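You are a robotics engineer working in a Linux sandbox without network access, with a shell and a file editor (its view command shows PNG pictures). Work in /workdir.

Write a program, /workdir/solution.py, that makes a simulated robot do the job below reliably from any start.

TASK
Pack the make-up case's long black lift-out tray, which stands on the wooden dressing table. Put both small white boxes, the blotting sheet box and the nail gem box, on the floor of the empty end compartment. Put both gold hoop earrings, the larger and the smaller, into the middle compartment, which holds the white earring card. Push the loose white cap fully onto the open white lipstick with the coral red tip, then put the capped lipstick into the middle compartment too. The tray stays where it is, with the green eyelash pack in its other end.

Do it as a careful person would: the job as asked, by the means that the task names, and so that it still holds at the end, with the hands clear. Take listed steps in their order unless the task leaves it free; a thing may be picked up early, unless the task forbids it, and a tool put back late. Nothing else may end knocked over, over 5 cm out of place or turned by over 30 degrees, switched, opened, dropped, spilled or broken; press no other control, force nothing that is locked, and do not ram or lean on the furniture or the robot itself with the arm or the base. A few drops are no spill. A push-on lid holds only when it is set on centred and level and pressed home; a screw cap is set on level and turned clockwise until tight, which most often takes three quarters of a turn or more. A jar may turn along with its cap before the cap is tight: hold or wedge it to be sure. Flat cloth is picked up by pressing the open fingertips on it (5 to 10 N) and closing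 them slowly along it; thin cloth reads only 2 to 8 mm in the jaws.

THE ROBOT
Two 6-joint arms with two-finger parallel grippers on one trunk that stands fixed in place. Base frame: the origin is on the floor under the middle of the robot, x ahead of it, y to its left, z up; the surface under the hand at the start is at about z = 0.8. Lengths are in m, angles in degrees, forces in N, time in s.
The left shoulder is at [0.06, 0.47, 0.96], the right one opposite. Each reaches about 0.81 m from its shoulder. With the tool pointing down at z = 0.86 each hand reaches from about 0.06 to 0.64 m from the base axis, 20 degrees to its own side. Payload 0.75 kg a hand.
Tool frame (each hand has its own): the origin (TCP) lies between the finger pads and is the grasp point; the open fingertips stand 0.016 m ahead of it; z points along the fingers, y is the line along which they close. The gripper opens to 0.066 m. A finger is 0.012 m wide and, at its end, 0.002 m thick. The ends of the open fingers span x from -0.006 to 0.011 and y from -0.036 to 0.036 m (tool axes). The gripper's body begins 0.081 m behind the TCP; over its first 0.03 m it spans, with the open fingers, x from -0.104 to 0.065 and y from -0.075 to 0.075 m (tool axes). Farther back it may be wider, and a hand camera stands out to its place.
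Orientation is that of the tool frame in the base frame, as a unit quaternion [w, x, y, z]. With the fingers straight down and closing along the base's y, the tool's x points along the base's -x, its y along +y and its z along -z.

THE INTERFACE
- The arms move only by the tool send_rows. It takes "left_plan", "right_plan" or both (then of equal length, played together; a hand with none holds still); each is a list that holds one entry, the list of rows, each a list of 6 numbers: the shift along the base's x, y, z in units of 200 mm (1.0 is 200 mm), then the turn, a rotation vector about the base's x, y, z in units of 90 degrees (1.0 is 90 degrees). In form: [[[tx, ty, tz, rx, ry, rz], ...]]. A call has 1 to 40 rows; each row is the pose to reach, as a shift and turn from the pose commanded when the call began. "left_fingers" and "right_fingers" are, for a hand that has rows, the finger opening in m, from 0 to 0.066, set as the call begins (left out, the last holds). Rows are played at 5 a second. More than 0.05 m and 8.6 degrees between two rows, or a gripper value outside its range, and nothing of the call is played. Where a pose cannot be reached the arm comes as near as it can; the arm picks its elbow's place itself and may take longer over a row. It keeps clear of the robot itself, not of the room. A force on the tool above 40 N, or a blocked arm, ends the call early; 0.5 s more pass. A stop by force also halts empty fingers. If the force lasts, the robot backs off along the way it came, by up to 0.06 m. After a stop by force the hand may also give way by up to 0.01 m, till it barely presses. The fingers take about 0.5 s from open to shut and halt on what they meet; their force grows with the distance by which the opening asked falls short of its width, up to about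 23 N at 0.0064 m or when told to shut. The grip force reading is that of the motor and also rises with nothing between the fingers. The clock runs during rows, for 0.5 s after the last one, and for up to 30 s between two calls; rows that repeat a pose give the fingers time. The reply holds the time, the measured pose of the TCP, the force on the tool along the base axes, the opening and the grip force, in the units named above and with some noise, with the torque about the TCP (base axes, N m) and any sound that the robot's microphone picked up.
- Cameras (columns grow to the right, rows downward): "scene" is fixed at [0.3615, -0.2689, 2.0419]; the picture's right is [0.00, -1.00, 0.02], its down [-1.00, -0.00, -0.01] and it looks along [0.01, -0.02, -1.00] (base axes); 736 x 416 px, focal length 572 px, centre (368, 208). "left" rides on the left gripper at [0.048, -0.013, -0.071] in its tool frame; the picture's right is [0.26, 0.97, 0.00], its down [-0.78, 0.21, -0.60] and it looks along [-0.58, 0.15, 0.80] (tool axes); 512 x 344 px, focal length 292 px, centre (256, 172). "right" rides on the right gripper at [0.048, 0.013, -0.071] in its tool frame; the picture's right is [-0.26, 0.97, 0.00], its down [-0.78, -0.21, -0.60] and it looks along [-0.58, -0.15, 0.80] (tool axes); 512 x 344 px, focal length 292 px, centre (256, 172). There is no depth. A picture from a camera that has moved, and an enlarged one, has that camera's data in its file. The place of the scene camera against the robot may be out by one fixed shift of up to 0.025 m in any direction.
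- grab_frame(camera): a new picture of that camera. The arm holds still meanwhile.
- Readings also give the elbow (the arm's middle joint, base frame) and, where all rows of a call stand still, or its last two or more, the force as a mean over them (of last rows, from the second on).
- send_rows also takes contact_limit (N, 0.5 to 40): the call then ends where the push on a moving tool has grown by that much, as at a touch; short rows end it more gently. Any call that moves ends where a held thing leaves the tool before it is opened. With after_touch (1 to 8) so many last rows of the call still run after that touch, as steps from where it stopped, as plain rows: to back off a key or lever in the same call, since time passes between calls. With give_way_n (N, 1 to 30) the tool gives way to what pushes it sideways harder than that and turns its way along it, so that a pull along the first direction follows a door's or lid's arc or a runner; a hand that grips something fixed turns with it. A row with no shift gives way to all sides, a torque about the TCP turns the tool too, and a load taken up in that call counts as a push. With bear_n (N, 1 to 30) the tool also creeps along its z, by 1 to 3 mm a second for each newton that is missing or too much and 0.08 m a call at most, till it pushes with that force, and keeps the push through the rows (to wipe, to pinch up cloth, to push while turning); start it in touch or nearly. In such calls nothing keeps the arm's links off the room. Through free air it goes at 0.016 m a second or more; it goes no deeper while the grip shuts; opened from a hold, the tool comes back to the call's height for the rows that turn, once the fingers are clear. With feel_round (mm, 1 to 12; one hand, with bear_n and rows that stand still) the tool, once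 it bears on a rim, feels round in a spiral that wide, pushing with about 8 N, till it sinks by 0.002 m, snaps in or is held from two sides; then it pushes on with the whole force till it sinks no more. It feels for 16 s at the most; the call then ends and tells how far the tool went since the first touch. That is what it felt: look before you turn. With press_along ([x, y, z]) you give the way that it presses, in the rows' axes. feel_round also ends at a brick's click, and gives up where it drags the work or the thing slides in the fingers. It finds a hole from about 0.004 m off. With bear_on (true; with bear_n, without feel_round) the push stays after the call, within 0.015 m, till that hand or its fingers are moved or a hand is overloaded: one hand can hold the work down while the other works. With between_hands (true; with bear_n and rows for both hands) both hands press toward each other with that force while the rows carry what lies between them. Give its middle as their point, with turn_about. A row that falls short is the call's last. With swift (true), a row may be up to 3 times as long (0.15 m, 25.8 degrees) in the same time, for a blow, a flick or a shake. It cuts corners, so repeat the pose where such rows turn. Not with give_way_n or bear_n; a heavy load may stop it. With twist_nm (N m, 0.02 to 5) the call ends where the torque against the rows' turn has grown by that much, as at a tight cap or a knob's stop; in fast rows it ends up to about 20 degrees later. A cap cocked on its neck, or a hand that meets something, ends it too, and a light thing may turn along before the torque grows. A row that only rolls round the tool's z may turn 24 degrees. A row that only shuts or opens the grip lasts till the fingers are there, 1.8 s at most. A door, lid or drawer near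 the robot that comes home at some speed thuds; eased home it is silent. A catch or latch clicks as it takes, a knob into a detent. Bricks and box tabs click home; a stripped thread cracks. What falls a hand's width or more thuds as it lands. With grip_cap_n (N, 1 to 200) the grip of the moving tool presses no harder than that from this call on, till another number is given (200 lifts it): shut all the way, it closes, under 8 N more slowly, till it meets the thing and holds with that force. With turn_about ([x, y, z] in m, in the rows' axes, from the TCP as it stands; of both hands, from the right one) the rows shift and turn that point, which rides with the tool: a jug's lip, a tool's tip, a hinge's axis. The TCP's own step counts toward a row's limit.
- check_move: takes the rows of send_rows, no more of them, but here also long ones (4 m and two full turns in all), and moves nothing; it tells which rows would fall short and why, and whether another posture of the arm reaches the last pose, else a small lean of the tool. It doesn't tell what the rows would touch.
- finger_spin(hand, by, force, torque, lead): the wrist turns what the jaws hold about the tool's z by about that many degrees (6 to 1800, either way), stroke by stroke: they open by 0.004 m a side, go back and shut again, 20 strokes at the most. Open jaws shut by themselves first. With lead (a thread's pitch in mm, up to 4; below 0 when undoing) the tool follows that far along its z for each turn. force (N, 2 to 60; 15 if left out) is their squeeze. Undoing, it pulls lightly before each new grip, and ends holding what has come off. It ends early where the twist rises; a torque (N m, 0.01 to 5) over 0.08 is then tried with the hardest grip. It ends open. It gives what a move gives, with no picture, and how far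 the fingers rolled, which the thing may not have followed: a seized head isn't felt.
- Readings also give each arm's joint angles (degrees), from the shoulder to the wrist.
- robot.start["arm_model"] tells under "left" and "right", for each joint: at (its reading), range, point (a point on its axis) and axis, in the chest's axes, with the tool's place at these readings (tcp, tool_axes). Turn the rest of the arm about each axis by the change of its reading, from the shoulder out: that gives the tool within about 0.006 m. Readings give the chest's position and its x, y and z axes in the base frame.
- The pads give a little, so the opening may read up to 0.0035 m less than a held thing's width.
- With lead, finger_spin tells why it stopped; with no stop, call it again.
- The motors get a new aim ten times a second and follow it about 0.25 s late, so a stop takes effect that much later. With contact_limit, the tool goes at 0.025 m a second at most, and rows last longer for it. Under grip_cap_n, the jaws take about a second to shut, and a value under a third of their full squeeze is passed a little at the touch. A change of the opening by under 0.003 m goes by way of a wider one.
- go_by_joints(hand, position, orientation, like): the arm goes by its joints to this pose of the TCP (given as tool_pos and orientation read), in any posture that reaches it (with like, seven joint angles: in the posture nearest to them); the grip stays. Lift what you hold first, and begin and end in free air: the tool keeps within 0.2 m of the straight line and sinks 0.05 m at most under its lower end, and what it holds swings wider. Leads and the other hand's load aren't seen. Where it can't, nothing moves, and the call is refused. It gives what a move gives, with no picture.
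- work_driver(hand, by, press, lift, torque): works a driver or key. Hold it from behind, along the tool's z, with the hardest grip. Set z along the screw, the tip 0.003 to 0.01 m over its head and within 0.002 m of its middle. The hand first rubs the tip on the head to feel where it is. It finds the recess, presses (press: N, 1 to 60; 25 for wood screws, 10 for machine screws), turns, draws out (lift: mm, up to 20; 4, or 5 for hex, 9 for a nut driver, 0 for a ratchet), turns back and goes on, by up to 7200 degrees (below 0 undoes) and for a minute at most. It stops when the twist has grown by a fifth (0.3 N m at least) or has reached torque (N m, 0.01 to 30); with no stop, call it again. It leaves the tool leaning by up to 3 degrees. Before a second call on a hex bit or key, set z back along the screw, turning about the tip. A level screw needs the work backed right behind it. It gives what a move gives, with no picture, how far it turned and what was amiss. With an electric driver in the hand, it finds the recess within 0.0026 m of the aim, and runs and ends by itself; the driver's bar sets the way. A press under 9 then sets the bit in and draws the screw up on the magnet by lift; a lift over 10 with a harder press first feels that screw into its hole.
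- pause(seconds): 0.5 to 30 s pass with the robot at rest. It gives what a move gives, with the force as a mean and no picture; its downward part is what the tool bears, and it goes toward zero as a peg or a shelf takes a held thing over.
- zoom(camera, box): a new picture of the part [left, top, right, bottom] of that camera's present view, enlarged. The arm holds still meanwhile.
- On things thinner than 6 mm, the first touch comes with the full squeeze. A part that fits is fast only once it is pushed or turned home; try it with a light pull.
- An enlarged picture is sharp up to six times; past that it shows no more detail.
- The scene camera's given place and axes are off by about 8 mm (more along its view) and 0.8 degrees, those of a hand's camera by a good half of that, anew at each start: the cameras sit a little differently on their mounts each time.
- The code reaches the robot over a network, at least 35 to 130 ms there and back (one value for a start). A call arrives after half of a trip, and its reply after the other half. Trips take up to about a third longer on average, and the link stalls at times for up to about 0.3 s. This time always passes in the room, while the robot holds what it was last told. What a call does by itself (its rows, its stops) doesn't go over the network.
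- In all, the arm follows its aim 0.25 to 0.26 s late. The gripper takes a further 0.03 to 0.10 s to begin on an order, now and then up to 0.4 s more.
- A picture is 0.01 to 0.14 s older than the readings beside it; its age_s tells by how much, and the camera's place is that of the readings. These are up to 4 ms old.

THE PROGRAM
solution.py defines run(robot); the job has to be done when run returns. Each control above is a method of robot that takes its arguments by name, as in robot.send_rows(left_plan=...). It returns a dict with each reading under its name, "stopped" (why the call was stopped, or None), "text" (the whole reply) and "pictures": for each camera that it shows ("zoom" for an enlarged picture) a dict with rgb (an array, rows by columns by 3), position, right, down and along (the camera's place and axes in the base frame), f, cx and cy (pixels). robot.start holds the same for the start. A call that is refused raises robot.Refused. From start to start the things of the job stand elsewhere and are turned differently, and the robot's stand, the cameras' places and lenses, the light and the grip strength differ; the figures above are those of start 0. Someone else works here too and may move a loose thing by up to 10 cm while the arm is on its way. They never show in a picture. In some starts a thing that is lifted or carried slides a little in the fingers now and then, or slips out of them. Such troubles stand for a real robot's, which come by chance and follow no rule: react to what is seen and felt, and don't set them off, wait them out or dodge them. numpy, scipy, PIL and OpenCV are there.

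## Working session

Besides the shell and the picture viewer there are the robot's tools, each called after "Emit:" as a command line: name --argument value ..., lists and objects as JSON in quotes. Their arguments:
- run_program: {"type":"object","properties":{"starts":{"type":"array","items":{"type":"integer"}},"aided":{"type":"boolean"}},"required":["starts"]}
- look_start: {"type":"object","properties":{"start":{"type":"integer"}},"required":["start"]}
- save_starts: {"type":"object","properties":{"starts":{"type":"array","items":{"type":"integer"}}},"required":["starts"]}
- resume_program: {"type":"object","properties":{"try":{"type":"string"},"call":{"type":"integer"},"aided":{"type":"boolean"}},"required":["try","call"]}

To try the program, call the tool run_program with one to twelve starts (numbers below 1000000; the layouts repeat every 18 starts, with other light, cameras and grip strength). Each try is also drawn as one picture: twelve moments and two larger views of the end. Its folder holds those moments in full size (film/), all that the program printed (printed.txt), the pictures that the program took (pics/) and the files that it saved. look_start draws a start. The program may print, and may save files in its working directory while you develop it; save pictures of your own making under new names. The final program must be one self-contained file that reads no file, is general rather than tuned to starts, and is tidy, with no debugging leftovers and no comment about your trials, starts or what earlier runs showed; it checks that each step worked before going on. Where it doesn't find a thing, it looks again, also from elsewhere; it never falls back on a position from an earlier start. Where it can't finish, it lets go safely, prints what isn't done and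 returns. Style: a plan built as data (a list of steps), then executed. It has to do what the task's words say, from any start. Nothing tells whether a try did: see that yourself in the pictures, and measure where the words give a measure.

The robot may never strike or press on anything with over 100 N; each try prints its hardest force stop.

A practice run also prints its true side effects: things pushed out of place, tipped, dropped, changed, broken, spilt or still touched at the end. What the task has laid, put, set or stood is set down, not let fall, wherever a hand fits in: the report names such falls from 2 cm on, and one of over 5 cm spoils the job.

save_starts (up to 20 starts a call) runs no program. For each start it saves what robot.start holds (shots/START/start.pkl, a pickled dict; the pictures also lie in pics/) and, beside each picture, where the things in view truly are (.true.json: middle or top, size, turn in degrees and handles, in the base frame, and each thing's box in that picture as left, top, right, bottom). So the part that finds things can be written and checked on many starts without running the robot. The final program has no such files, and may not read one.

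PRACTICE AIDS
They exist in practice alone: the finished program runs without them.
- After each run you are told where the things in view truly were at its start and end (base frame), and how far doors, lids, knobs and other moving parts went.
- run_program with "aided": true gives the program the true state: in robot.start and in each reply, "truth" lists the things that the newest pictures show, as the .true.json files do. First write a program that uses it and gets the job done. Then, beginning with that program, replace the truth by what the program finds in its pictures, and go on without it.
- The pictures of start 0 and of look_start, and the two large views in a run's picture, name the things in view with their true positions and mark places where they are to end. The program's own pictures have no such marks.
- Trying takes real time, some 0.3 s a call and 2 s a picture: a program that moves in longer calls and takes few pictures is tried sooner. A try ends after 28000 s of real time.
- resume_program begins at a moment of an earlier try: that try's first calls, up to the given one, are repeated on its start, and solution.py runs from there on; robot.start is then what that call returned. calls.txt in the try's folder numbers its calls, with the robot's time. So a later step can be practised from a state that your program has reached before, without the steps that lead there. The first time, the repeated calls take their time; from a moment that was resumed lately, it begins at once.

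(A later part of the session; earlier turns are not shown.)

```bash
cd /workdir/dev; cat p4_world.py
```

```text
# ----------------------------------------------------------------------------- things

class Thing:
    """A thing on the table. Its part of the estimate is how far it is from its anchor.

    It counts as fallen from when it slips out of a hand till it has been set down in the tray.
    """

    def __init__(self, name, shape, estimate):
        self.name, self.shape, self.estimate = name, shape, estimate
        self.anchor, self.fallen = None, False
        estimate.restart(name, np.zeros(6))

    @property
    def known(self):
        return self.anchor is not None

    def pose(self):
        return self.anchor @ twist(self.estimate[self.name])

    def place(self):
        return place_of(self.pose())

    def block(self, berth=WIDE_BERTH):
        size = self.shape.size
        return Block(self.pose() @ shift(z=size[2] / 2), size, berth)

    def assume(self, pose, doubt, level=True):
        """Take it to be at this pose, give or take a length; if level, its height is sure."""
        self.anchor = pose
        self.estimate.restart(self.name, np.zeros(6))
        self.loosen(doubt, level)

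    def loosen(self, doubt, level=True):
        angle = min(doubt / self.shape.size[0], 0.2)
        free = [True, True, not level, not level, not level, len(self.shape.yaws) > 1]
        self.estimate.loosen(self.name, np.repeat([doubt, angle], 3) * free)

    def observe(self, picture, least=0.55, guess=None):
        """Find it near its place and learn from that. Tells whether it is there."""
        def predict():
            return picture.seen_from(self.pose())

        names, slop, width = (picture.camera, self.name), self.shape.slop, self.shape.size[1]
        to_eye = np.r_[place_of(inverse(predict())), 0, 0, 0] * 2 * slop / width
        noise = np.diag(np.repeat([slop, slop / width], 3) ** 2) + np.outer(to_eye, to_eye)
        spread = np.linalg.cholesky(self.estimate.doubt(predict, names, noise))
        if guess is None:
            sighting = picture.track(self.shape, self.pose(), spread)
        else:
            start = np.linalg.solve(spread, untwist(inverse(self.pose()) @ guess))
            sighting = picture.fit(self.shape, self.pose(), spread, start)
        if sighting.quality > least:
            self.estimate.update(predict, names, noise, picture.seen_from(sighting.pose),
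                                 sighting.covariance)
        return sighting.quality > least

    def adopt(self, picture, sighting, foot):
        """Take it to be what was sighted, wherever it was before."""
        self.assume(upright(sighting.pose, foot), 0.06)
        self.observe(picture, 0.3, sighting.pose)


def tray_walls(tray):
    """The four walls and the two dividers."""
    (length, width), wall = TRAY_OUTER, (TRAY_OUTER[1] - TRAY_INNER[1]) / 2
    walls = [(0, (width - wall) / 2, length, wall), ((length - wall) / 2, 0, wall, width),
             (COMPARTMENT_PITCH / 2, 0, wall, width)]
    return [Block(tray @ shift(side * x, side * y, TRAY_HEIGHT / 2), np.r_[size, TRAY_HEIGHT], TIGHT_BERTH)
            for x, y, *size in walls for side in (1, -1)]


# ----------------------------------------------------------------------------- looking

PLATFORM = Block(shift(-0.05, 0, 0.7), np.array([0.5, 1.2, 0.27]))
CLUTTER = Block(shift(0.6, 0, TABLE), np.array([0.8, 3, 0.156]), (0.004, 0.015))
TABLE_CORNERS = np.array([[0.2, -0.95], [0.74, 0.95]])
SCENE_ERRORS = np.r_[0.015, 0.015, 0.02, np.full(3, 0.8 * DEG)]
LEANS = np.array([-24, -12, 0, 12, 24]) * DEG


def views(place, distances, leans=LEANS):
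    """Poses of a hand whose camera sees a place between the fingers and beyond them."""
    distances = np.asarray(distances)
    return products(shift(*place), YAWS, turn(0, leans[::2]), DOWN @ turn(1, leans),
                    shift(0.4 * distances - 0.008, 0, -distances))


class Workplace:
    """What is known of the table, and the looking that keeps it up to date."""

    def __init__(self, robot):
        self.robot, self.estimate = robot, Filter()
        self.estimate.restart("scene", SCENE_ERRORS)
        self.arms = [Arm(robot, side, self.estimate) for side in ("left", "right")]
        self.tray = Thing("tray", TRAY_SHAPE, self.estimate)
        self.card = Thing("earring card", CARD_SHAPE, self.estimate)
        self.things = {name: Thing(name, shape, self.estimate) for name, shape in [
            ("first box", BOX_SHAPE), ("second box", BOX_SHAPE), ("first hoop", HOOP_SHAPE),
            ("second hoop", HOOP_SHAPE), ("cap", CAP_SHAPE), ("lipstick", LIPSTICK_SHAPE)]}
        self.overview, self.tiles, self.case = None, [], None
        self.parked, self.surveyed = set(), False

    @property
    def ready_arms(self):
        return [arm for arm in self.arms if arm.calibrated]

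    def case_block(self):
        return Block(self.case, CASE, (0.01, 0.035))

    def furniture(self):
        """The robot's platform, the case, and the bottles and lamps at the back on either side."""
        if self.case is None:
            return [PLATFORM]
        return [PLATFORM, self.case_block()] + [
            Block(self.case @ shift(0.1, side * 0.82, -CASE[2] / 2), np.array([0.4, 0.8, 0.4]))
            for side in (1, -1)]

    def obstacles(self, *but):
        """All that a hand has to keep clear of near the table, but for these things."""
        things = [thing for thing in self.things.values()
                  if thing.known and thing not in but and thing.shape.size[2] > 0.01]
        return (self.furniture() + tray_walls(self.tray.pose())
                + [thing.block(TIGHT_BERTH if thing.shape is BOX_SHAPE else WIDE_BERTH) for thing in things])

    def travel(self, arm, pose):
        """Move an arm above the things on the table, with the other one out of the way."""
        for other in self.arms:
            if other is not arm:
                self.park(other)
        self.parked.discard(arm)
        self.surveyed = False
        arm.travel(pose, self.furniture() + [CLUTTER])

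    def park(self, arm):
        if arm not in self.parked:
            if self.case is None and arm.pose()[0, 3] > 0.25:
                arm.slide(shift(0.25 - arm.pose()[0, 3]) @ arm.pose(), 1.0)
            side = np.sign(arm.chain.shoulder[1])
            arm.travel(shift(0.085, side * 0.2, 1.03) @ turn(2, -side * 60 * DEG) @ DOWN,
                       self.furniture() + [CLUTTER])
            self.parked.add(arm)

    def scene_picture(self, box=None):
        data = shot(self.robot, "scene", box)
        return Picture("scene", data, lambda: camera_pose(data) @ twist(self.estimate["scene"]))

    def hand_picture(self, arm, data, q=None, past_load=True):
        """A hand's picture in which the fingers, their load and what is hidden are ignored."""
        q = arm.q if q is None else q
        picture = Picture(arm.side, data, lambda: arm.pose(q) @ arm.mount(),
                          0.002 if arm.calibrated else 0.015)
        for side in (1, -1):
            picture.hide(arm.pose(q), finger_body(arm.opening, side, [0, 0.06]))
        if arm.held and past_load:
            picture.hide(arm.pose(q) @ arm.hold, arm.held.shape.vertices)
        if self.case is not None:
            picture.blocks.append(self.case_block())
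        if self.tray.known:
            picture.blocks += tray_walls(self.tray.pose() @ shift(z=-TRIM_HEIGHT / 2))
        return picture

    def look(self, arm, closely_at=None):
        """A new picture of a hand; enlarged round a place, if one is given."""
        box = None
        if closely_at is not None:
            view = self.hand_picture(arm, arm.first_picture)
            middle = view.pixels(transform(inverse(view.locate()), np.array([closely_at])))[0]
            corner = np.clip(middle - view.size / 4, 0, view.size / 2)
            box = np.r_[corner, corner + view.size / 2]
        return self.hand_picture(arm, shot(self.robot, arm.side, box))

    def view_costs(self, arm, poses, points, shun=()):
        """How poorly each pose suits for seeing the points afresh."""
        costs = strain(arm.chain, poses, OPEN, self.furniture() + [CLUTTER])
        usable = np.isfinite(costs)
        if usable.any():
            q, view = arm.chain.joints(poses[usable]), self.hand_picture(arm, arm.first_picture)
            hidden = 1 - view.shows(points, poses[usable] @ arm.mount()).mean(1)
            novelty = np.min([norm((q - other) * [1.5, 1.5, 1.5, 1, 1, 0.4]) for other in shun]
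                             or [0], 0)
            way = np.abs(q - arm.q).max(1)
            costs[usable] = 0.4 * costs[usable] + 6 * hidden + 0.2 * way - novelty
        return costs

    def go_and_see(self, arms, poses, points, shun=()):
        """Bring the best of these hands to its best pose for seeing the points. Gives its arm."""
        costs = np.array([self.view_costs(arm, poses, points, shun) for arm in arms])
        which, best = np.unravel_index(costs.argmin(), costs.shape)
        if np.isinf(costs[which, best]):
            raise Trouble("no hand can get there to look")
        self.travel(arms[which], poses[best])
        return arms[which]

    def top_views(self, compartment, distances):
        """Poses of a hand above a compartment, and the points round its floor."""
        middle = self.tray.pose() @ shift(compartment)
        aside = shift(*grid([-0.03, 0, 0.03], [-0.03, 0, 0.03]))
        return (products(middle, aside, views(np.zeros(3), distances)),
                transform(middle, rectangle(COMPARTMENT * 0.95, FLOOR_LEVEL, 2)))

    def survey(self):
        """Take the scene camera's pictures with the arms out of the way."""
        if not self.surveyed:
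            for arm in self.arms:
                self.park(arm)
            self.overview = self.scene_picture()
            size = self.overview.size
            self.tiles = [self.scene_picture(np.r_[corner, corner + size * 9 / 16])
                          for corner in np.stack(grid([0, 7 / 16], [0, 7 / 16]), -1) * size]
            self.surveyed = True
            self.place_case()

    def place_case(self):
        self.case, covered = self.overview.find_case()
        if covered < 0.2:
            self.surveyed = False
            raise Trouble("the make-up case, which the arms must avoid, can't be made out")
        for picture in [self.overview] + self.tiles:
            picture.blocks = [self.case_block()]

    def find_tray(self):
        """Find the tray, and which way round it stands."""
        self.survey()
        picture, shun = self.overview, []
        for y in (0, -0.3, 0.3, -0.5, 0.5, None):
            sightings = picture.find(TRAY_SHAPE, *TABLE_CORNERS)
            if sightings and sightings[0].quality > 0.55:
                break
            if y is None:
                raise Trouble("the tray can't be found")
            place = np.array([0.36, y, TABLE])
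            picture = self.look(self.go_and_see(self.arms, views(place, [0.25]), place[None]))
        sighting = sightings[0]
        ends = sighting.pose @ turn(2, [0, np.pi])
        floor = np.stack(grid(COMPARTMENT_PITCH + np.linspace(-0.035, 0.035, 8),
                              np.linspace(-0.055, 0.055, 12), [0.02]), -1)
        greens = picture.tint_at(-PINK, transform(ends, floor))
        greens = np.nan_to_num(greens, nan=np.nanmedian(greens) + 0.3)
        sighting.pose = ends[greens.mean(1).argmax()]
        self.tray.adopt(picture, sighting, TABLE)

    def calibrate(self, arm):
        """Learn an arm's errors from the earring card and from its own fingers.

        Where the pictures don't agree, all that they taught is forgotten and it begins anew.
        """
        estimate, shun = self.estimate, []
        for _ in range(2):
            before = estimate.state.copy(), estimate.covariance.copy(), self.card.anchor
            shots = self.study_card(arm, shun)
            arm.calibrated = bool(shots) and self.study_fingers(arm, [data for data, _ in shots])
            if arm.calibrated:
                for data, q in shots:
                    self.tray.observe(self.hand_picture(arm, data, q), 0.65)
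                self.place_case()
                return
            estimate.state, estimate.covariance, self.card.anchor = before
        raise Trouble(f"the {arm.side} arm can't be calibrated")

    def study_card(self, arm, shun):
        """See the card from all sides. Gives the pictures with their postures, if they agree."""
        shots, seen = [], 0
        while seen < 8:
            if len(shots) - seen > 3:
                return []
            poses, points = self.top_views(MIDDLE, [0.2])
            if seen:
                poses = views(self.card.place(), [0.12, 0.17])
                points = transform(self.card.pose(), rectangle(CARD * 1.2, 0.002, 2))
            self.go_and_see([arm], poses, points, shun)
            shun.append(arm.q)
            shots.append((shot(self.robot, arm.side), arm.q))
            picture = self.hand_picture(arm, *shots[-1])
            if self.card.known:
                seen += self.card.observe(picture, 0.75)
                continue
            picture.blocks, middle = [], self.tray.place()[:2]
            found = picture.find(CARD_SHAPE, middle - 0.09, middle + 0.09, FLOOR)
            if found and found[0].quality > 0.9:
                self.card.adopt(picture, found[0], FLOOR)
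                seen += 1
        return shots

    def study_fingers(self, arm, shots):
        """Fit the fingers to the brightest of many pictures, in which only they stay dark."""
        def predict():
            return inverse(arm.mount())

        brightest = np.max([data["rgb"] for data in shots + [arm.first_picture]], 0)
        picture = Picture(arm.side, dict(shots[0], rgb=brightest), arm.mount)
        noise = np.diag(np.repeat([0.0001, 0.1 * DEG], 3) ** 2)
        spread = np.linalg.cholesky(self.estimate.doubt(predict, [arm.side], noise))
        best = max((picture.track(fingers_shape(arm.opening), np.eye(4), widening * spread)
                    for widening in (1, 1.5, 2, 3)), key=lambda sighting: sighting.quality)
        if best.quality > 0.8:
            self.estimate.update(predict, [arm.side], noise, picture.seen_from(best.pose),
                                 best.covariance)
        return best.quality > 0.8

    def ground(self, place):
        """The height of the table or of the tray's floor at a place."""
        inside = self.tray.block().distance(np.r_[place[:2], FLOOR]) < 0
        return FLOOR if inside else TABLE

    def twins(self, thing):
        return [other for other in self.things.values()
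                if other.known and other is not thing and other.shape is thing.shape]

    def vacant(self, thing, places):
        """Whether its twin isn't at each place."""
        gaps = [norm(places - twin.place()) for twin in self.twins(thing)]
        return np.min(gaps + [np.ones(len(places))], 0) > 0.01

    def plausible(self, thing, place):
        """Whether a thing can stand at a place, where neither its twin nor the card is seen."""
        clearance = min(wall.distance(place) for wall in tray_walls(self.tray.pose()))
        left_there = thing.known and norm(thing.place() - place) < 0.05
        on_card = thing.shape is not HOOP_SHAPE and self.card.block().distance(place) < 0.005
        return (clearance > thing.shape.size[1] / 2 - 0.008 and (left_there or not on_card)
                and self.vacant(thing, place[None])[0])

    def sightings(self, thing, picture, low, high, foot=TABLE):
        """What may be the thing in a picture, between two corners."""
        return [sighting for sighting in picture.find(thing.shape, low, high, foot)
                if self.plausible(thing, np.r_[sighting.pose[:2, 3], FLOOR])]

    def spot(self, thing, picture, place, reach, least=0.6):
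        """The best sighting of a thing round a place, the nearer the better, or None."""
        found = [sighting for span in (0.015, reach) for sighting in self.sightings(
            thing, picture, place[:2] - span, place[:2] + span, self.ground(place))]
        return max((sighting for sighting in found if sighting.quality > least), default=None,
                   key=lambda sighting: sighting.quality - 3 * norm(place_of(sighting.pose) - place))

    def leads(self, thing):
        """Places where a thing may be: where the scene camera suggests, then all round."""
        if thing.known or not self.tiles:
            self.survey()
        tried = []
        found = [one for tile in self.tiles for one in self.sightings(thing, tile, *TABLE_CORNERS)]
        for sighting in sorted(found, key=lambda one: -one.quality):
            place = np.r_[sighting.pose[:2, 3], TABLE]
            if sighting.quality > 0.35 and len(tried) < 4 and all(norm(place - p) > 0.04 for p in tried):
                tried.append(place)
                yield place
        cells = np.stack(grid(*(np.arange(*ends, 0.03) for ends in TABLE_CORNERS.T), [TABLE]), -1)
        away = norm(cells - (thing.place() if thing.known else self.tray.place()))
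        cells = cells[np.argsort(away - 0.5 * ~self.overview.shows(cells)[0])]
        reach = np.min([norm(cells - arm.chain.shoulder) for arm in self.ready_arms], 0)
        free = np.min([block.distance(cells) for block in self.furniture()], 0)
        cells = cells[(reach < 0.7) & (free > 0.03)]
        for _ in range(16):
            if len(cells):
                yield cells[0]
                cells = cells[norm(cells - cells[0]) > 0.11]

    def look_anew(self, place, shun, distances=(0.12, 0.16)):
        """A picture of a place from a posture unlike the shunned ones, which it then joins."""
        arm = self.go_and_see(self.ready_arms, views(place, distances),
                              place + circle(0.04, 0.01, 8), shun)
        shun.append(arm.q)
        return self.look(arm)

    def search_at(self, thing, places):
        """Look till a thing is seen standing where a lead or a first look put it."""
        shun = []
        for place in places:
            with suppress(Trouble):
                for _ in range(2):
                    picture = self.look_anew(place, shun)
                    if not (sighting := self.spot(thing, picture, place, 0.14)):
                        break
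                    expected, place = place, place_of(sighting.pose)
                    if norm(place[:2] - expected[:2]) < 0.025:
                        thing.adopt(picture, sighting, self.ground(place))
                        return True
        return False

    def search_level(self, thing):
        return thing.known and self.search_at(thing, [thing.place()] * 2)

    def search_tumbled(self, thing):
        """Look from more and more sides for a thing that may lie tilted or on top of another."""
        if not thing.known or thing.shape not in (BOX_SHAPE, HOOP_SHAPE):
            return False
        place, shun, pictures = np.r_[thing.place()[:2], TABLE + 0.02], [], []
        with suppress(Trouble):
            for count in (3, 2, 2):
                pictures += [self.look_anew(place, shun, [0.16]) for _ in range(count)]
                pose = find_tumbled(pictures, thing.shape, place, lambda at: self.vacant(thing, at))
                spread = np.diag(np.repeat([0.002, 0.05], 3))
                clear = [picture for picture in pictures
                         if picture.fit(thing.shape, pose, spread).quality > 0.75]
                if len(clear) >= 2:
                    thing.assume(pose, 0.005, level=False)
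                    return any([thing.observe(picture) for picture in clear])
        return False

    def search(self, thing):
        """Find a thing with the hands' cameras, first where it was and then everywhere."""
        ways = [self.search_level, self.search_tumbled][::-1 if thing.fallen else 1]
        if not (any(way(thing) for way in ways) or self.search_at(thing, self.leads(thing))):
            raise Trouble(f"the {thing.name} can't be found")
```

```bash
cd /workdir/dev; cat p5_job.py
```

```text
# ----------------------------------------------------------------------------- handling

@dataclass
class Grasp:
    """How a thing is taken: the hand's poses on it, and the turns that leave it the same.

    The openings are those to come down over it, to hold it and to let it go. The hand looks
    a last time from its hover above the grip, and aims deeper than the grip to touch the table.
    """
    grips: np.ndarray
    spins: np.ndarray
    opening: float
    width: float
    release: float
    hover: float
    deeper: float = 0.0
    squeeze: float = FULL_SQUEEZE

    @property
    def ajar(self):
        return (self.width + self.release) / 2


TILTS = np.arange(-35, 36, 5) * DEG
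FROM_ABOVE = DOWN @ turn(1, TILTS)
ON_THE_TIPS = shift(z=0.005 * np.abs(np.sin(TILTS))) @ FROM_ABOVE
GRASPS = {
    BOX_SHAPE: Grasp(shift(z=0.009) @ FROM_ABOVE, turn(2, [0, np.pi]), OPEN, BOX[1], 0.054, 0.04,
                     squeeze=CARTON_SQUEEZE),
    HOOP_SHAPE: Grasp(products(shift(y=[HOOP_RADIUS, -HOOP_RADIUS]), ON_THE_TIPS), YAWS,
                      0.022, 0.0, 0.014, 0.03, deeper=0.004),
    CAP_SHAPE: Grasp(shift(z=0.024) @ FROM_ABOVE, YAWS, 0.045, 2 * CAP_RADIUS, 0.045, 0.04),
    CAPPED_SHAPE: Grasp(shift(z=0.036) @ FROM_ABOVE, YAWS, 0.045, 2 * CAP_RADIUS, 0.04, 0.055),
}
LIFT = 0.095
SLIDES = np.diag([0.003, 0.0004, 0.003, 1 * DEG, 5 * DEG, 1 * DEG])


class Hands(Workplace):
    """Picking things up and setting them down. Goals are poses relative to a thing, their site."""

    def __init__(self, robot):
        super().__init__(robot)
        self.origin, self.tried = None, []

    def holder(self, thing):
        return next((arm for arm in self.arms if arm.held is thing), None)

    def expect(self, thing, arm, least=0.5):
        """Make sure that a thing is where it was, and learn its place better."""
        middle = thing.place() + [0, 0, thing.shape.size[2] / 2]
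        if not thing.observe(self.look(arm, middle if thing.shape.size[0] < 0.03 else None), least):
            raise Trouble(f"the {thing.name} isn't seen where it was")

    def qualms(self, thing, hands):
        """What speaks against each grip: it was tried before, lies low or would catch the twin."""
        places = place_of(hands)
        qualms = (places[:, 2].max() - places[:, 2]) / 0.02
        for hand in self.tried:
            qualms += 2 * (norm(difference(hand, hands) / np.repeat([0.015, 25 * DEG], 3)) < 1)
        for twin in self.twins(thing):
            qualms += 4 * (norm(places[:, None] - transform(twin.pose(), twin.shape.vertices)).min(1) < 0.014)
        return qualms

    def choose(self, thing, site, goals, penalties=0.0):
        """The best arm, spin and grip for bringing a thing to one of the goals, or None."""
        grasp, blocks = GRASPS[thing.shape], self.obstacles(thing, site)
        takes = products(shift(z=grasp.deeper) @ thing.pose(), grasp.spins, grasp.grips)
        leaves, qualms, costs = products(site.pose(), goals, grasp.grips), self.qualms(thing, takes), []
        for arm in self.ready_arms:
            taking = strain(arm.chain, takes, grasp.opening, blocks, LIFT) + qualms
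            leaving = strain(arm.chain, leaves, grasp.ajar, blocks, LIFT).reshape(len(goals), -1)
            costs.append(taking.reshape(len(grasp.spins), -1) + (leaving.T + penalties).min(1))
        if np.isinf(np.min(costs)):
            return None
        which, spin, grip = np.unravel_index(np.argmin(costs), np.shape(costs))
        return self.ready_arms[which], grasp.spins[spin], grasp.grips[grip]

    def pick_up(self, thing, choice):
        """Take a thing as chosen and lift it above the others. Gives the arm."""
        if choice is None:
            raise Trouble(f"no hand can take the {thing.name} to its place")
        (arm, spin, grip), grasp = choice, GRASPS[thing.shape]

        def at(height):
            return shift(z=height) @ thing.pose() @ spin @ grip

        self.travel(arm, at(LIFT))
        thing.observe(self.look(arm))
        self.tried.append(at(0))
        arm.set_fingers(grasp.opening)
        arm.slide(at(grasp.hover))
        self.expect(thing, arm)
        if arm.lower(at(-grasp.deeper)) > 0.005 + grasp.deeper:
            raise Trouble(f"the fingers met something on the way down to the {thing.name}")
        arm.set_fingers(0, grasp.squeeze)
        self.origin = arm.pose()
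        miss = untwist(inverse(arm.pose()) @ at(0)) * [1, 0, 1, 0, 1, 0]
        arm.held, arm.hold = thing, twist(miss) @ inverse(grip)
        if abs(arm.opening - grasp.width) > 0.005:
            self.let_go(arm)
            raise Trouble(f"the fingers missed the {thing.name}")
        arm.rise(LIFT)
        self.check_hold(arm)
        return arm

    def holds(self, arm):
        return arm.opening > max(GRASPS[arm.held.shape].width - 0.007, 0.001)

    def check_hold(self, arm):
        """Make sure that the hand still has its thing."""
        if not self.holds(arm):
            raise Trouble(f"the {arm.held.name} isn't in the hand")

    def see_held(self, arm):
        """The likeliest pose of the hand, were its thing still where it was in the fingers."""
        picture = self.hand_picture(arm, shot(self.robot, arm.side), past_load=False)
        shape = arm.held.shape.held_at(arm.hold)
        guesses = np.r_[np.zeros((1, 6)), 1.5 * picture.random.standard_normal((40, 6))]
        fits = [picture.fit(shape, arm.pose(), SLIDES, guess) for guess in guesses]
        return max(fits, key=lambda fit: fit.quality - 0.01 * fit.surprise**2)

    def note_slide(self, arm):
        """Learn how a thing has slid in the fingers."""
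        self.check_hold(arm)
        sighting = self.see_held(arm)
        if sighting.quality < 0.45:
            raise Trouble(f"the {arm.held.name} isn't in the hand as it was")
        arm.hold = inverse(arm.pose()) @ sighting.pose @ arm.hold

    def best_goal(self, arm, site, goals, penalties=0.0):
        """The goal that suits the hand best, as it holds its thing now."""
        costs = penalties + strain(arm.chain, site.pose() @ goals @ inverse(arm.hold),
                                   GRASPS[arm.held.shape].ajar, self.obstacles(arm.held, site), LIFT)
        if np.isinf(costs.min()):
            raise Trouble(f"the hand can't bring the {arm.held.name} to its place")
        return goals[np.argmin(costs + 0.02 * np.abs(arm.chain.joints(
            site.pose() @ goals @ inverse(arm.hold)) - arm.q).max(1))]

    def put_in_tray(self, thing, goals, penalties=0.0):
        """Bring a thing to the best of these goals in the tray."""
        arm = self.holder(thing) or self.pick_up(thing, self.choose(thing, self.tray, goals, penalties))
        goal = self.best_goal(arm, self.tray, goals, penalties)

        def at(height):
            return shift(z=height) @ self.tray.pose() @ goal @ inverse(arm.hold)

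        self.travel(arm, at(LIFT))
        self.check_hold(arm)
        arm.slide(at(TRAY_HEIGHT + 0.008))
        arm.settle(at(TRAY_HEIGHT + 0.008), 0.0015)
        height_left = arm.lower(at(-0.001))
        self.check_hold(arm)
        if height_left > 0.016:
            raise Trouble(f"the {thing.name} met something on the way into the tray")
        thing.fallen = False
        self.let_go(arm)
        self.tray.loosen(0.0005)

    def let_go(self, arm):
        """Open the fingers, note where their thing was left, and draw the hand up."""
        thing = arm.held
        arm.set_fingers(GRASPS[thing.shape].release)
        self.note_loss(arm)
        arm.rise(LIFT)
        arm.set_fingers(OPEN)

    def note_loss(self, arm):
        pose = arm.pose() @ arm.hold
        arm.held.assume(upright(pose, self.ground(place_of(pose))), 0.004)
        arm.held = None

    def recover(self):
        """Put back what a hand holds, and bring both hands up and open."""
        for arm in self.arms:
            if arm.held and not self.holds(arm):
                arm.held.fallen = True
                self.note_loss(arm)
            height = TABLE + LIFT - (arm.pose() @ arm.hold if arm.held else arm.pose())[2, 3]
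            if height > 0.01:
                arm.rise(height)
            if arm.held:
                self.travel(arm, shift(z=LIFT) @ self.origin)
                arm.slide(shift(z=0.07) @ self.origin)
                arm.lower(self.origin)
                self.let_go(arm)
            elif arm.opening < OPEN - 0.004:
                arm.set_fingers(OPEN)

    def withdraw(self):
        """Set down what is still held, wherever that is, and take the arms away."""
        for arm in self.arms:
            with suppress(Trouble):
                if arm.held:
                    arm.lower(shift(z=TABLE - (arm.pose() @ arm.hold)[2, 3]) @ arm.pose())
                    self.let_go(arm)
                self.park(arm)


# ----------------------------------------------------------------------------- the job

BOTH_WAYS = turn(2, [0, np.pi])
PRESSES = (12, 20, 28)    # N


class Job(Hands):
    """The steps of the job, and what has to be seen after each."""

    def get_ready(self):
        """Find the tray, calibrate the arms that reach into it, and note where the things stand."""
        self.find_tray()
        hands = products(self.tray.pose() @ shift([END, MIDDLE], 0, 0.02), YAWS, FROM_ABOVE)
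        costs = {arm: strain(arm.chain, hands, 0.0, self.furniture(), LIFT).min() for arm in self.arms}
        for arm in 2 * sorted(self.arms, key=costs.get):
            if costs[arm] < 4 and not arm.calibrated:
                with suppress(Trouble):
                    self.calibrate(arm)
        if not self.ready_arms:
            raise Trouble("no arm could be calibrated")
        for thing in self.things.values():
            with suppress(Trouble):
                self.search(thing)

    def in_tray(self, thing):
        """A thing's pose relative to the tray."""
        return inverse(self.tray.pose()) @ thing.pose()

    def lies_in(self, thing, compartment):
        if not thing.known or thing.fallen or self.holder(thing):
            return False
        corners = transform(self.in_tray(thing), thing.shape.vertices)[:, :2] - [compartment, 0]
        return bool(np.all(np.abs(corners) < COMPARTMENT / 2 + 0.006))

    def askew(self, box):
        """The angle between a box's long side and the tray's."""
        return np.arcsin(abs(self.in_tray(box)[1, 0]))

    def measure(self, compartment):
        """Learn the tray's place afresh from straight above a compartment."""
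        self.tray.loosen(0.003)
        shun = []
        for _ in range(4):
            arm = self.go_and_see(self.ready_arms, *self.top_views(compartment, [0.17]), shun)
            shun.append(arm.q)
            if self.tray.observe(self.look(arm), 0.45):
                return
        raise Trouble("the tray isn't seen where it was")

    def put_box(self, box, across):
        """Put a box lengthwise into the end compartment, by way of the middle one if need be."""
        goals = shift(END, across, FLOOR_LEVEL) @ BOTH_WAYS
        if self.choose(box, self.tray, goals) is None and not self.lies_in(box, MIDDLE):
            goals = products(shift(*grid([-0.006, 0.006], [-0.01, 0.01], [FLOOR_LEVEL])), BOTH_WAYS)
        self.put_in_tray(box, goals)

    def put_first_box(self, box):
        self.measure(END)
        far_side = np.sign(self.tray.pose()[0, 1])
        self.put_box(box, far_side * 0.012)

    def first_box_is_in(self, box):
        return self.both_boxes_are_in() or self.lies_in(box, END) and self.askew(box) < 25 * DEG

    def push_box_aside(self, box):
        """Push a box against the nearer side of the tray with the shut fingers."""
        if not self.first_box_is_in(box):
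            raise Trouble(f"the {box.name} no longer lies in the end compartment")
        self.measure(END)
        along, across = place_of(self.in_tray(box))[:2]
        side, height = np.sign(across), 0.008
        reach = BOX[1] / 2 + FINGER_END + FINGER_TAPER * (BOX[2] - height)
        start = across - side * (reach + 0.007 + 0.02 * self.askew(box))
        end = side * (COMPARTMENT[1] / 2 - BOX[1] / 2 - reach)
        hands = products(shift(along, start, FLOOR_LEVEL + height), BOTH_WAYS, FROM_ABOVE)
        costs = np.array([strain(arm.chain, self.tray.pose() @ hands, 0.0, self.obstacles(box), LIFT)
                          for arm in self.ready_arms])
        if np.isinf(costs.min()):
            raise Trouble(f"the fingers don't fit behind the {box.name}")
        which, best = np.unravel_index(costs.argmin(), costs.shape)
        arm = self.ready_arms[which]

        def at(way, height=0.0):
            return self.tray.pose() @ shift(0, way, height) @ hands[best]

        self.travel(arm, at(0, LIFT))
        arm.set_fingers(0)
        arm.slide(at(0, TRAY_HEIGHT))
        self.expect(box, arm, 0.4)
        if arm.lower(at(0)) > 0.006:
            raise Trouble(f"the fingers met something behind the {box.name}")
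        arm.slide(at(end - start), 0.1)
        arm.slide(at(end - start - side * 0.006), 0.3)
        box.assume(self.tray.pose() @ shift(along, end + side * reach, FLOOR_LEVEL), 0.004)
        self.tray.loosen(0.001)
        arm.rise(LIFT)
        arm.set_fingers(OPEN)

    def box_is_aside(self, box):
        gap = (COMPARTMENT[1] - BOX[1]) / 2 - abs(self.in_tray(box)[1, 3])
        aside = self.lies_in(box, END) and gap < 0.003 and self.askew(box) < 6 * DEG
        return aside or self.both_boxes_are_in()

    def put_second_box(self, box):
        """Put it where one finger is as far from the first box as the other is from the rim."""
        across = self.in_tray(self.things["first box"])[1, 3]
        inner = abs(across) - BOX[1] / 2 - FINGER_TAPER * BOX[2]
        outer = -COMPARTMENT[1] / 2 + FINGER_TAPER * (TRAY_HEIGHT - FLOOR_LEVEL)
        self.put_box(box, np.sign(across) * (inner + outer) / 2)

    def both_boxes_are_in(self, _=None):
        return all(self.lies_in(self.things[name], END) for name in ("first box", "second box"))

    def card_side(self):
        return np.sign(self.in_tray(self.card)[1, 3])

    def hoops_in_tray(self):
        return [place_of(self.in_tray(thing))[:2] for thing in self.things.values()
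                if thing.shape is HOOP_SHAPE and self.lies_in(thing, MIDDLE)]

    def put_hoop(self, hoop):
        """Lay it on the card's side of the middle compartment, not quite on the other hoop."""
        places = shift(*grid([-0.012, 0.012], [-0.024, 0, 0.024], [FLOOR_LEVEL + 0.005]))
        goals = products(places, YAWS)
        penalties = 1 - self.card_side() * goals[:, 1, 3] / 0.024
        for other in self.hoops_in_tray():
            penalties += 5 * (norm(goals[:, :2, 3] - other) < 0.018)
        self.put_in_tray(hoop, goals, penalties)

    def is_in_the_middle(self, thing):
        return self.lies_in(thing, MIDDLE)

    def put_cap_on(self, lipstick):
        """Lower the cap over the lipstick, press it home and see that the lipstick comes up with it."""
        cap, seats = self.things["cap"], shift(z=BASE_HEIGHT) @ YAWS
        self.search(cap)
        arm = self.pick_up(cap, self.choose(cap, lipstick, seats))
        seat = self.best_goal(arm, lipstick, seats)

        def at(height):
            return shift(z=height - BASE_HEIGHT) @ lipstick.pose() @ seat @ inverse(arm.hold)

        def lipstick_stands_there():
            poses = products(shift(*circle(0.034, 0, 16).T), at(LIFT + np.array([0.002, 0.015])))
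            points, shun = transform(lipstick.pose(), lipstick.shape.vertices[len(BASE):]), []
            for _ in range(2):
                shun.append(self.go_and_see([arm], poses, points, shun).q)
                if lipstick.observe(self.look(arm, lipstick.place() + [0, 0, 0.04]), 0.5):
                    return True
            return False

        def cap_goes_down():
            if not lipstick_stands_there():
                raise Trouble("the lipstick isn't seen where it was")
            self.note_slide(arm)
            arm.slide(at(LIFT), 0.3)
            arm.lower(at(BULLET_TOP + 0.008))
            self.note_slide(arm)
            arm.settle(at(BULLET_TOP + 0.008), 0.0007)
            arm.sounds = ""
            if (height_left := arm.lower(at(BASE_HEIGHT - 0.001))) > 0.008:
                arm.rise(LIFT - BASE_HEIGHT - height_left)
                lipstick.loosen(0.003)
            return height_left <= 0.008

        if not any(cap_goes_down() for _ in range(3)):
            raise Trouble("the cap doesn't go down over the lipstick")
        for force in PRESSES:
            arm.press(force)
            if "snap" in arm.sounds:
                break
        else:
            raise Trouble("the cap doesn't snap on")
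        arm.rise(LIFT - BASE_HEIGHT)
        if lipstick_stands_there():
            raise Trouble("the cap doesn't hold on the lipstick")
        self.origin = at(BASE_HEIGHT)
        cap.anchor, lipstick.shape = None, CAPPED_SHAPE
        arm.held, arm.hold = lipstick, arm.hold @ shift(z=-BASE_HEIGHT)

    def is_capped(self, lipstick):
        return lipstick.shape is CAPPED_SHAPE

    def put_lipstick(self, lipstick):
        """Stand it on the bare floor of the middle compartment, clear of the card and the hoops."""
        places = shift(*grid([-0.024, 0, 0.024], [-0.038, -0.028, 0.028, 0.038], [FLOOR_LEVEL]))
        goals = products(places, YAWS)
        gaps = [self.card.block().distance(place_of(self.tray.pose() @ goals))]
        gaps += [np.abs(norm(goals[:, :2, 3] - hoop) - HOOP_RADIUS) for hoop in self.hoops_in_tray()]
        self.put_in_tray(lipstick, goals, (np.maximum(0.026 - np.min(gaps, 0), 0) / 0.005) ** 2)


@dataclass(eq=False)
class Step:
    """A step is done when its thing is found by eye and passes the check."""
    text: str
    thing: str
    action: callable
    check: callable


PLAN = [
    Step("put the first box into the end compartment", "first box",
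         Job.put_first_box, Job.first_box_is_in),
    Step("push the first box aside", "first box", Job.push_box_aside, Job.box_is_aside),
    Step("put the second box into the end compartment", "second box",
         Job.put_second_box, Job.both_boxes_are_in),
    Step("put the first hoop into the middle compartment", "first hoop",
         Job.put_hoop, Job.is_in_the_middle),
    Step("put the second hoop into the middle compartment", "second hoop",
         Job.put_hoop, Job.is_in_the_middle),
    Step("push the cap onto the lipstick", "lipstick", Job.put_cap_on, Job.is_capped),
    Step("put the capped lipstick into the middle compartment", "lipstick",
         Job.put_lipstick, Job.is_in_the_middle),
]
TRIES = 4
ROUNDS = 14


def carry_out(job, step):
    """Look and act in turn till a step is seen to be done. Tells whether it had to act."""
    thing = job.things[step.thing]
    for tries in range(TRIES + 1):
        if not job.holder(thing):
            job.search(thing)
        if step.check(job, thing):
            return tries > 0
        if tries < TRIES:
            step.action(job, thing)
    raise Trouble("it isn't seen to be done")


def execute(job, plan):
    """Go through the plan till a whole round finds nothing to do. Gives the steps that are left."""
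    troubles = Counter()
    for _ in range(ROUNDS):
        left, acted = list(plan), False
        try:
            job.recover()
            while left:
                acted |= carry_out(job, left[0])
                left.pop(0)
        except Trouble as trouble:
            print(f"While trying to {left[0].text}: {trouble}.")
            troubles[left[0]] += 1
        if not (left or acted) or left and troubles[left[0]] > TRIES:
            break
    return left


def run(robot):
    job, left = Job(robot), PLAN
    try:
        job.get_ready()
        left = execute(job, PLAN)
        job.recover()
    except Trouble as trouble:
        print(f"Stopped: {trouble}.")
    job.withdraw()
    print("Not done: " + "; ".join(step.text for step in left) if left else "The tray is packed.")
```

```bash
cd /workdir/dev; cat hook.py hook2.py; cat sh.py ed.py; cat sim.py
```

```text
import pickle, time, os
class Proxy:
    def __init__(s,robot):
        s.r=robot; s.start=robot.start; s.Refused=robot.Refused; s.log=[('start',{},robot.start)]; s.T={}; s.t=0; s.n=0; s.note(robot.start)
    def note(s,r):
        s.t=r.get('time',s.t)
        for t in r.get('truth',[]): s.T[t['name'] if t['name']!='hoop earring' else 'hoop%d'%round(t['size'][0]*1000)]=t
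    def __getattr__(s,n):
        def f(**k):
            r=getattr(s.r,n)(**k); s.n+=1; s.note(r)
            if 'pictures' in r and r['pictures']:
                s.log.append((n,k,dict(r,pictures={c:dict(d,rgb=cv2.imencode('.jpg',d['rgb'][...,::-1],[1,97])[1]) for c,d in r['pictures'].items()})))
            else: s.log.append((n,k,r))
            if r['stopped']: dbg('STOP',r['stopped'])
            for l in r.get('text','').split('\n'):
                if 'sound' in l.lower() or 'heard' in l.lower() or 'click' in l.lower(): dbg('SOUND',l)
            return r
        return f
PX=None
def dbg(*a):
    with open('debug.txt','a') as f: print('[%d %.0f]'%(PX.n,PX.t),*a,file=f)
def mm(v): return (np.array(v)*1e3).round(1)
def overlay(pic,shape,pose,name):
    im=pic.rgb.clip(0,255).astype('u1')[...,::-1].copy(); im[pic.hidden>0,0]=120
    for u in pic.pixels(transform(pic.seen_from(pose),pic.outline(shape,pose)[0])):
        if abs(u).max()<5000: cv2.circle(im,(int(u[0]*16),int(u[1]*16)),8,(0,255,0),-1,cv2.LINE_AA,4)
    cv2.putText(im,name,(3,14),0,.5,(0,255,255),1); cv2.imwrite('ov_%04d_%s.jpg'%(PX.n,name.split(' q')[0].replace(' ','_')),im)
_fit=Picture.fit
def fit(s,*a,**k):
    r=_fit(s,*a,**k); Picture.last=r; return r
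Picture.fit=fit
_obs=Thing.observe
def observe(s,pic,least=0.55,guess=None):
    b=pic.seen_from(s.pose()); r=_obs(s,pic,least,guess); g=Picture.last
    dbg('  obs',pic.camera,s.name,'OK' if r else 'NO','%.2f/%.2f'%(g.matched,g.in_view),'moved',mm(place_of(inverse(b)@pic.seen_from(s.pose()))),'at',mm(s.place()))
    if s.name not in('tray','earring card') or not r: overlay(pic,s.shape,s.pose() if r else g.pose,'%s q%.2f'%(s.name,g.quality))
    return r
Thing.observe=observe
def traced(cls,*names):
    for n in names:
        def w(s,*a,_f=getattr(cls,n),_n=n,**k):
            dbg(_n,*[getattr(x,'name',getattr(x,'side',x if isinstance(x,str) else '')) for x in a])
            try: return _f(s,*a,**k)
            except Trouble as e: dbg('TROUBLE in',_n,e); raise
        setattr(cls,n,w)
traced(Workplace,'survey','find_tray','calibrate','search','search_tumbled')
def hooked(main):
    def run(robot):
        global PX
        PX=robot=Proxy(robot); np.set_printoptions(precision=2,suppress=True,linewidth=170); t0=time.process_time()
        try: main(robot)
        finally: pickle.dump(robot.log,open('log.pkl','wb')); dbg('cpu',time.process_time()-t0)
    return run

TN={'first box':['blotting sheet box','nail gem box'],'second box':['blotting sheet box','nail gem box'],'first hoop':['hoop60','hoop62'],'second hoop':['hoop60','hoop62'],'cap':['lipstick cap'],'lipstick':['lipstick'],'tray':['lift-out tray'],'earring card':['earring card']}
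def truth_of(name,place):
    c=[PX.T[n] for n in TN[name] if n in PX.T]
    return min(c,key=lambda t: norm(np.array(t['centre'][:2])-place[:2])) if c else None
def tdiff(name,pose,h=0):
    p=transform(pose,np.array([[0,0,h]]))[0]; t=truth_of(name,p)
    return '' if t is None else 'err %s tyaw %.0f yaw %.0f ttilt %s'%(mm(p-t['centre']),t.get('yaw',0),yaw_of(pose)/DEG,t.get('tilt'))
def observe(s,pic,least=0.55,guess=None):
    b=pic.seen_from(s.pose()); r=_obs(s,pic,least,guess); g=Picture.last
    dbg('  obs',pic.camera,s.name,'OK' if r else 'NO','%.2f/%.2f'%(g.matched,g.in_view),'moved',mm(place_of(inverse(b)@pic.seen_from(s.pose()))),'at',mm(s.place()),tdiff(s.name,s.pose(),s.shape.size[2]/2),'lean %.0f'%(lean_of(s.pose())/DEG))
    if s.name!='earring card' or not r: overlay(pic,s.shape,s.pose() if r else g.pose,'%s q%.2f'%(s.name,g.quality))
    return r
Thing.observe=observe
def wrap(cls,name,after):
    f=getattr(cls,name)
    def w(s,*a,**k):
        r=f(s,*a,**k); after(s,r,*a,**k); return r
    setattr(cls,name,w)
def missed(tag):
    def f(arm,r,pose,*a,**k): d=difference(pose,arm.pose()); dbg('   ',tag,mm(d[:3]),(d[3:]/DEG).round(1),'z',mm(arm.pose()[2,3]),'F',arm.reply[arm.side+'_contact_force'])
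    return f
wrap(Arm,'lower',missed('lower')); wrap(Arm,'settle',missed('settle'))
wrap(Arm,'set_fingers',lambda a,r,o,*q: dbg('    fingers',o,'->',a.opening,a.reply[a.side+'_finger_force'],'z',mm(a.pose()[2,3])))
wrap(Arm,'press',lambda a,r,f: dbg('    press',f,mm(place_of(a.pose())),'F',a.reply[a.side+'_contact_force']))
wrap(Hands,'choose',lambda s,r,t,*a: dbg('  choose',t.name,r and (r[0].side,'lean %.0f'%(lean_of(r[2])/DEG),r[0].chain.joints(t.pose()@r[1]@r[2])/DEG)))
wrap(Job,'lies_in',lambda s,r,t,c: t.known and dbg('  in',t.name,r,mm(place_of(s.in_tray(t))),'%.1f'%(yaw_of(s.in_tray(t))/DEG)))
wrap(Workplace,'hand_picture',lambda s,r,*a,**k: setattr(Picture,'latest',r))
wrap(Workplace,'sightings',lambda s,r,t,p,lo,hi,*a: hi[0]-lo[0]>.04 and dbg('  sightings',t.name,p.camera,[('%.2f/%.2f'%(g.matched,g.in_view),*mm(place_of(g.pose)).round().tolist()) for g in r[:3]]))
def report_held(s,arm,r,tag):
    pic=Picture.latest; sh=arm.held.shape.held_at(arm.hold); h=inverse(arm.pose())@r.pose@arm.hold; d=untwist(h@inverse(arm.hold)); t=truth_of(arm.held.name,place_of(arm.pose()))
    dbg('  '+tag,arm.held.name,'%.2f/%.2f'%(r.matched,r.in_view),'slid',mm(d[:3]),(d[3:]/DEG).round(1),'open',arm.opening,'| nominal',tdiff(arm.held.name,arm.pose()@arm.hold,arm.held.shape.size[2]/2),'tilt',t and t['tilt'],'vs %.0f'%(lean_of(arm.pose()@arm.hold)/DEG))
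    overlay(pic,sh,r.pose,'held q%.2f'%r.quality)
_sh=Hands.see_held
def see_held(s,arm):
    r=_sh(s,arm); report_held(s,arm,r,'held'); return r
Hands.see_held=see_held
_ch=Hands.check_hold
def check_hold(s,arm):
    t=truth_of(arm.held.name,place_of(arm.pose())); dbg('  hold',arm.held.name,arm.opening,tdiff(arm.held.name,arm.pose()@arm.hold,arm.held.shape.size[2]/2),'tilt',t and t['tilt'],'vs %.0f'%(lean_of(arm.pose()@arm.hold)/DEG))
    _ch(s,arm)
Hands.check_hold=check_hold
_slide=Arm.slide
def slide(s,pose,pace=.5):
    r=_slide(s,pose,pace); PX.log[-1][1]['miss']=difference(pose,s.pose()); return r
Arm.slide=slide
traced(Hands,'pick_up','put_in_tray','recover','let_go'); traced(Job,'measure')
_co=carry_out
def carry_out(job,step):
    dbg('=== STEP',step.text); r=_co(job,step); dbg('=== done'); return r
_print=print
def print(*a,**k):
    _print(*a,**k)
    if 'file' not in k: dbg('PRINT',*a)
run=hooked(run)
_look=Workplace.hand_picture
def hand_picture(s,arm,data,q=None,**k):
    p=_look(s,arm,data,q,**k)
    if data is not arm.first_picture and q is None:
        PX.log[-1][1]['meta']=dict(cam=p.locate(),hand=arm.pose(),opening=arm.opening,hold=arm.hold,held=arm.held and arm.held.name,things={t.name:t.pose() for t in [s.tray,s.card,*s.things.values()] if t.known},case=s.case,truth=dict(PX.T))
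    return p
Workplace.hand_picture=hand_picture

_sf=Workplace.study_fingers
def study_fingers(s,arm,shots):
    r=_sf(s,arm,shots); dbg('  fingers',arm.side,r,'%.2f'%Picture.last.quality,mm(s.estimate[arm.side][13:16])); return r
Workplace.study_fingers=study_fingers
import sys,cv2,glob,numpy as np
run=sys.argv[1]; cols=int(sys.argv[2]); ims=[]
for n in sys.argv[3:]:
    f=sorted(glob.glob(f'/workdir/runs/{run}/ov_{int(n):04d}_*'))
    if f: im=cv2.imread(f[-1])
    else:
        from off import logpics
        if 'P' not in globals(): P=logpics(run)
        im=P[int(n)]['rgb'][...,::-1].copy()
    im=cv2.resize(im,(480,322),interpolation=cv2.INTER_AREA); cv2.putText(im,n,(3,316),0,.5,(255,255,0),1); ims.append(im)
ims+=[ims[0]*0]*(-len(ims)%cols)
cv2.imwrite('/tmp/s.png',np.vstack([np.hstack(ims[i:i+cols]) for i in range(0,len(ims),cols)]))
def sub(f,a,b,n=1):
    s=open(f).read(); assert s.count(a)>=1,(f,a); open(f,'w').write(s.replace(a,b) if n==0 else s.replace(a,b,n))
def between(f,a,b,new):
    s=open(f).read(); i=s.index(a); j=s.index(b,i+1) if b else len(s); open(f,'w').write(s[:i]+new+s[j:])
"""logic-level simulation: perfect kinematics, truth instead of vision"""
from off import *
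import off
exec(open('/workdir/dev/p5_job.py').read())
from truth import *
from fake import Fake
NAMES=dict(zip(['first box','second box','first hoop','second hoop','cap','lipstick'],['blotting sheet box','nail gem box','hoop60','hoop62','lipstick cap','lipstick']))
def simulate(s,seed=0,jitter=0.0,verbose=False):
    rng=np.random.default_rng(seed); T=layout(s); rob=Fake(s); log=[]
    Arm.PLAY=np.full(6,1e-6); Arm.PLAY_BY_LOAD=Arm.SAG_BY_LOAD=np.zeros(6); Arm.learn_play=lambda *a: None
    names=dict(NAMES)
    if seed%2: names['first box'],names['second box']=names['second box'],names['first box']
    if seed//2%2: names['first hoop'],names['second hoop']=names['second hoop'],names['first hoop']
    true={n:tpose(T[t]) for n,t in names.items()}; tray=tpose(T['lift-out tray']); true['tray']=tray; true['earring card']=tpose(T.get('earring card',T['lift-out tray']),FLOOR)
    case=tpose(T['case'])@shift(z=.2275)
    if jitter:
        n=list(names)[rng.integers(6)]
        for _ in range(100):
            a=rng.uniform(0,7); p=shift(jitter*np.cos(a),jitter*np.sin(a))@true[n]; r=.045 if 'box' in n else .03 if 'hoop' in n else .012
            if Block(tray,np.r_[TRAY_OUTER,.1]).distance(place_of(p))>r+.01 and Block(case,CASE).distance(place_of(p))>r+.01 and p[0,3]>T['lipstick cap']['centre'][0]-.06+r and all(norm(place_of(p)-place_of(true[m]))>r+.05 for m in names if m!=n): true[n]=p; log.append('moved %s to %s'%(n,place_of(p)[:2])); break
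    class J(Job):
        def find_tray(j):
            j.case=case; j.tray.assume(tray,.001)
            for a in j.arms: j.park(a)
        def place_case(j): pass
        def study_fingers(j,*a): return True
        def study_card(j,arm,shun): j.card.assume(true['earring card'],.001); j.go_and_see([arm],*j.top_views(MIDDLE,[.2])); return [(arm.first_picture,arm.q)]
        def spot(j,thing,pic,place,*a): return Sighting(true[thing.name],None,1,1)
        def leads(j,thing): yield place_of(true[thing.name])
        def holds(j,arm): return True
        def note_slide(j,arm): pass
        def note_loss(j,arm): t=arm.held; Job.note_loss(j,arm); true[t.name]=t.pose()
        def push_box_aside(j,b): Job.push_box_aside(j,b); true[b.name]=shift(*rng.normal(0,.0007,2))@b.pose()
        def pick_up(j,t,c):
            if c: log.append('%s%.0f'%(c[0].side[0],lean_of(c[2])/DEG))
            j.w=GRASPS[t.shape].width; return Job.pick_up(j,t,c)
    j=J(rob)
    for st in PLAN: st.action=getattr(J,st.action.__name__)
    def observe(t,pic,*a,**k): return not (t.shape is LIPSTICK_SHAPE and any('snap' in a.sounds for a in j.arms))
    Thing.observe=observe
    def setf(a,o,*q): a.opening_=max(o,getattr(j,'w',0)) if o==0 else o; a.opening=a.opening_; rob.r=dict(rob.r); rob.r[a.side+'_opening']=a.opening
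    Arm.set_fingers=setf
    def press(a,f): a.sounds='snap'
    Arm.press=press
    G=globals(); G['print']=lambda *a: log.append(' '.join(map(str,a))); G['Job_']=Job
    t0=time.time(); j.get_ready(); log.append('ready '+''.join(a.side[0] for a in j.ready_arms)); ok=not execute(j,PLAN)
    for a in j.arms: j.park(a)
    del G['print']; print(s,seed,'OK' if ok else 'FAIL','t=%.0f'%rob.t,'cpu %.0f'%(time.time()-t0),' | '.join(l[:120] for l in log),flush=True)
if __name__=='__main__':
    for s in eval(sys.argv[1]):
        for seed in eval(sys.argv[2]): simulate(s,seed,float(sys.argv[3]) if len(sys.argv)>3 else 0)
```

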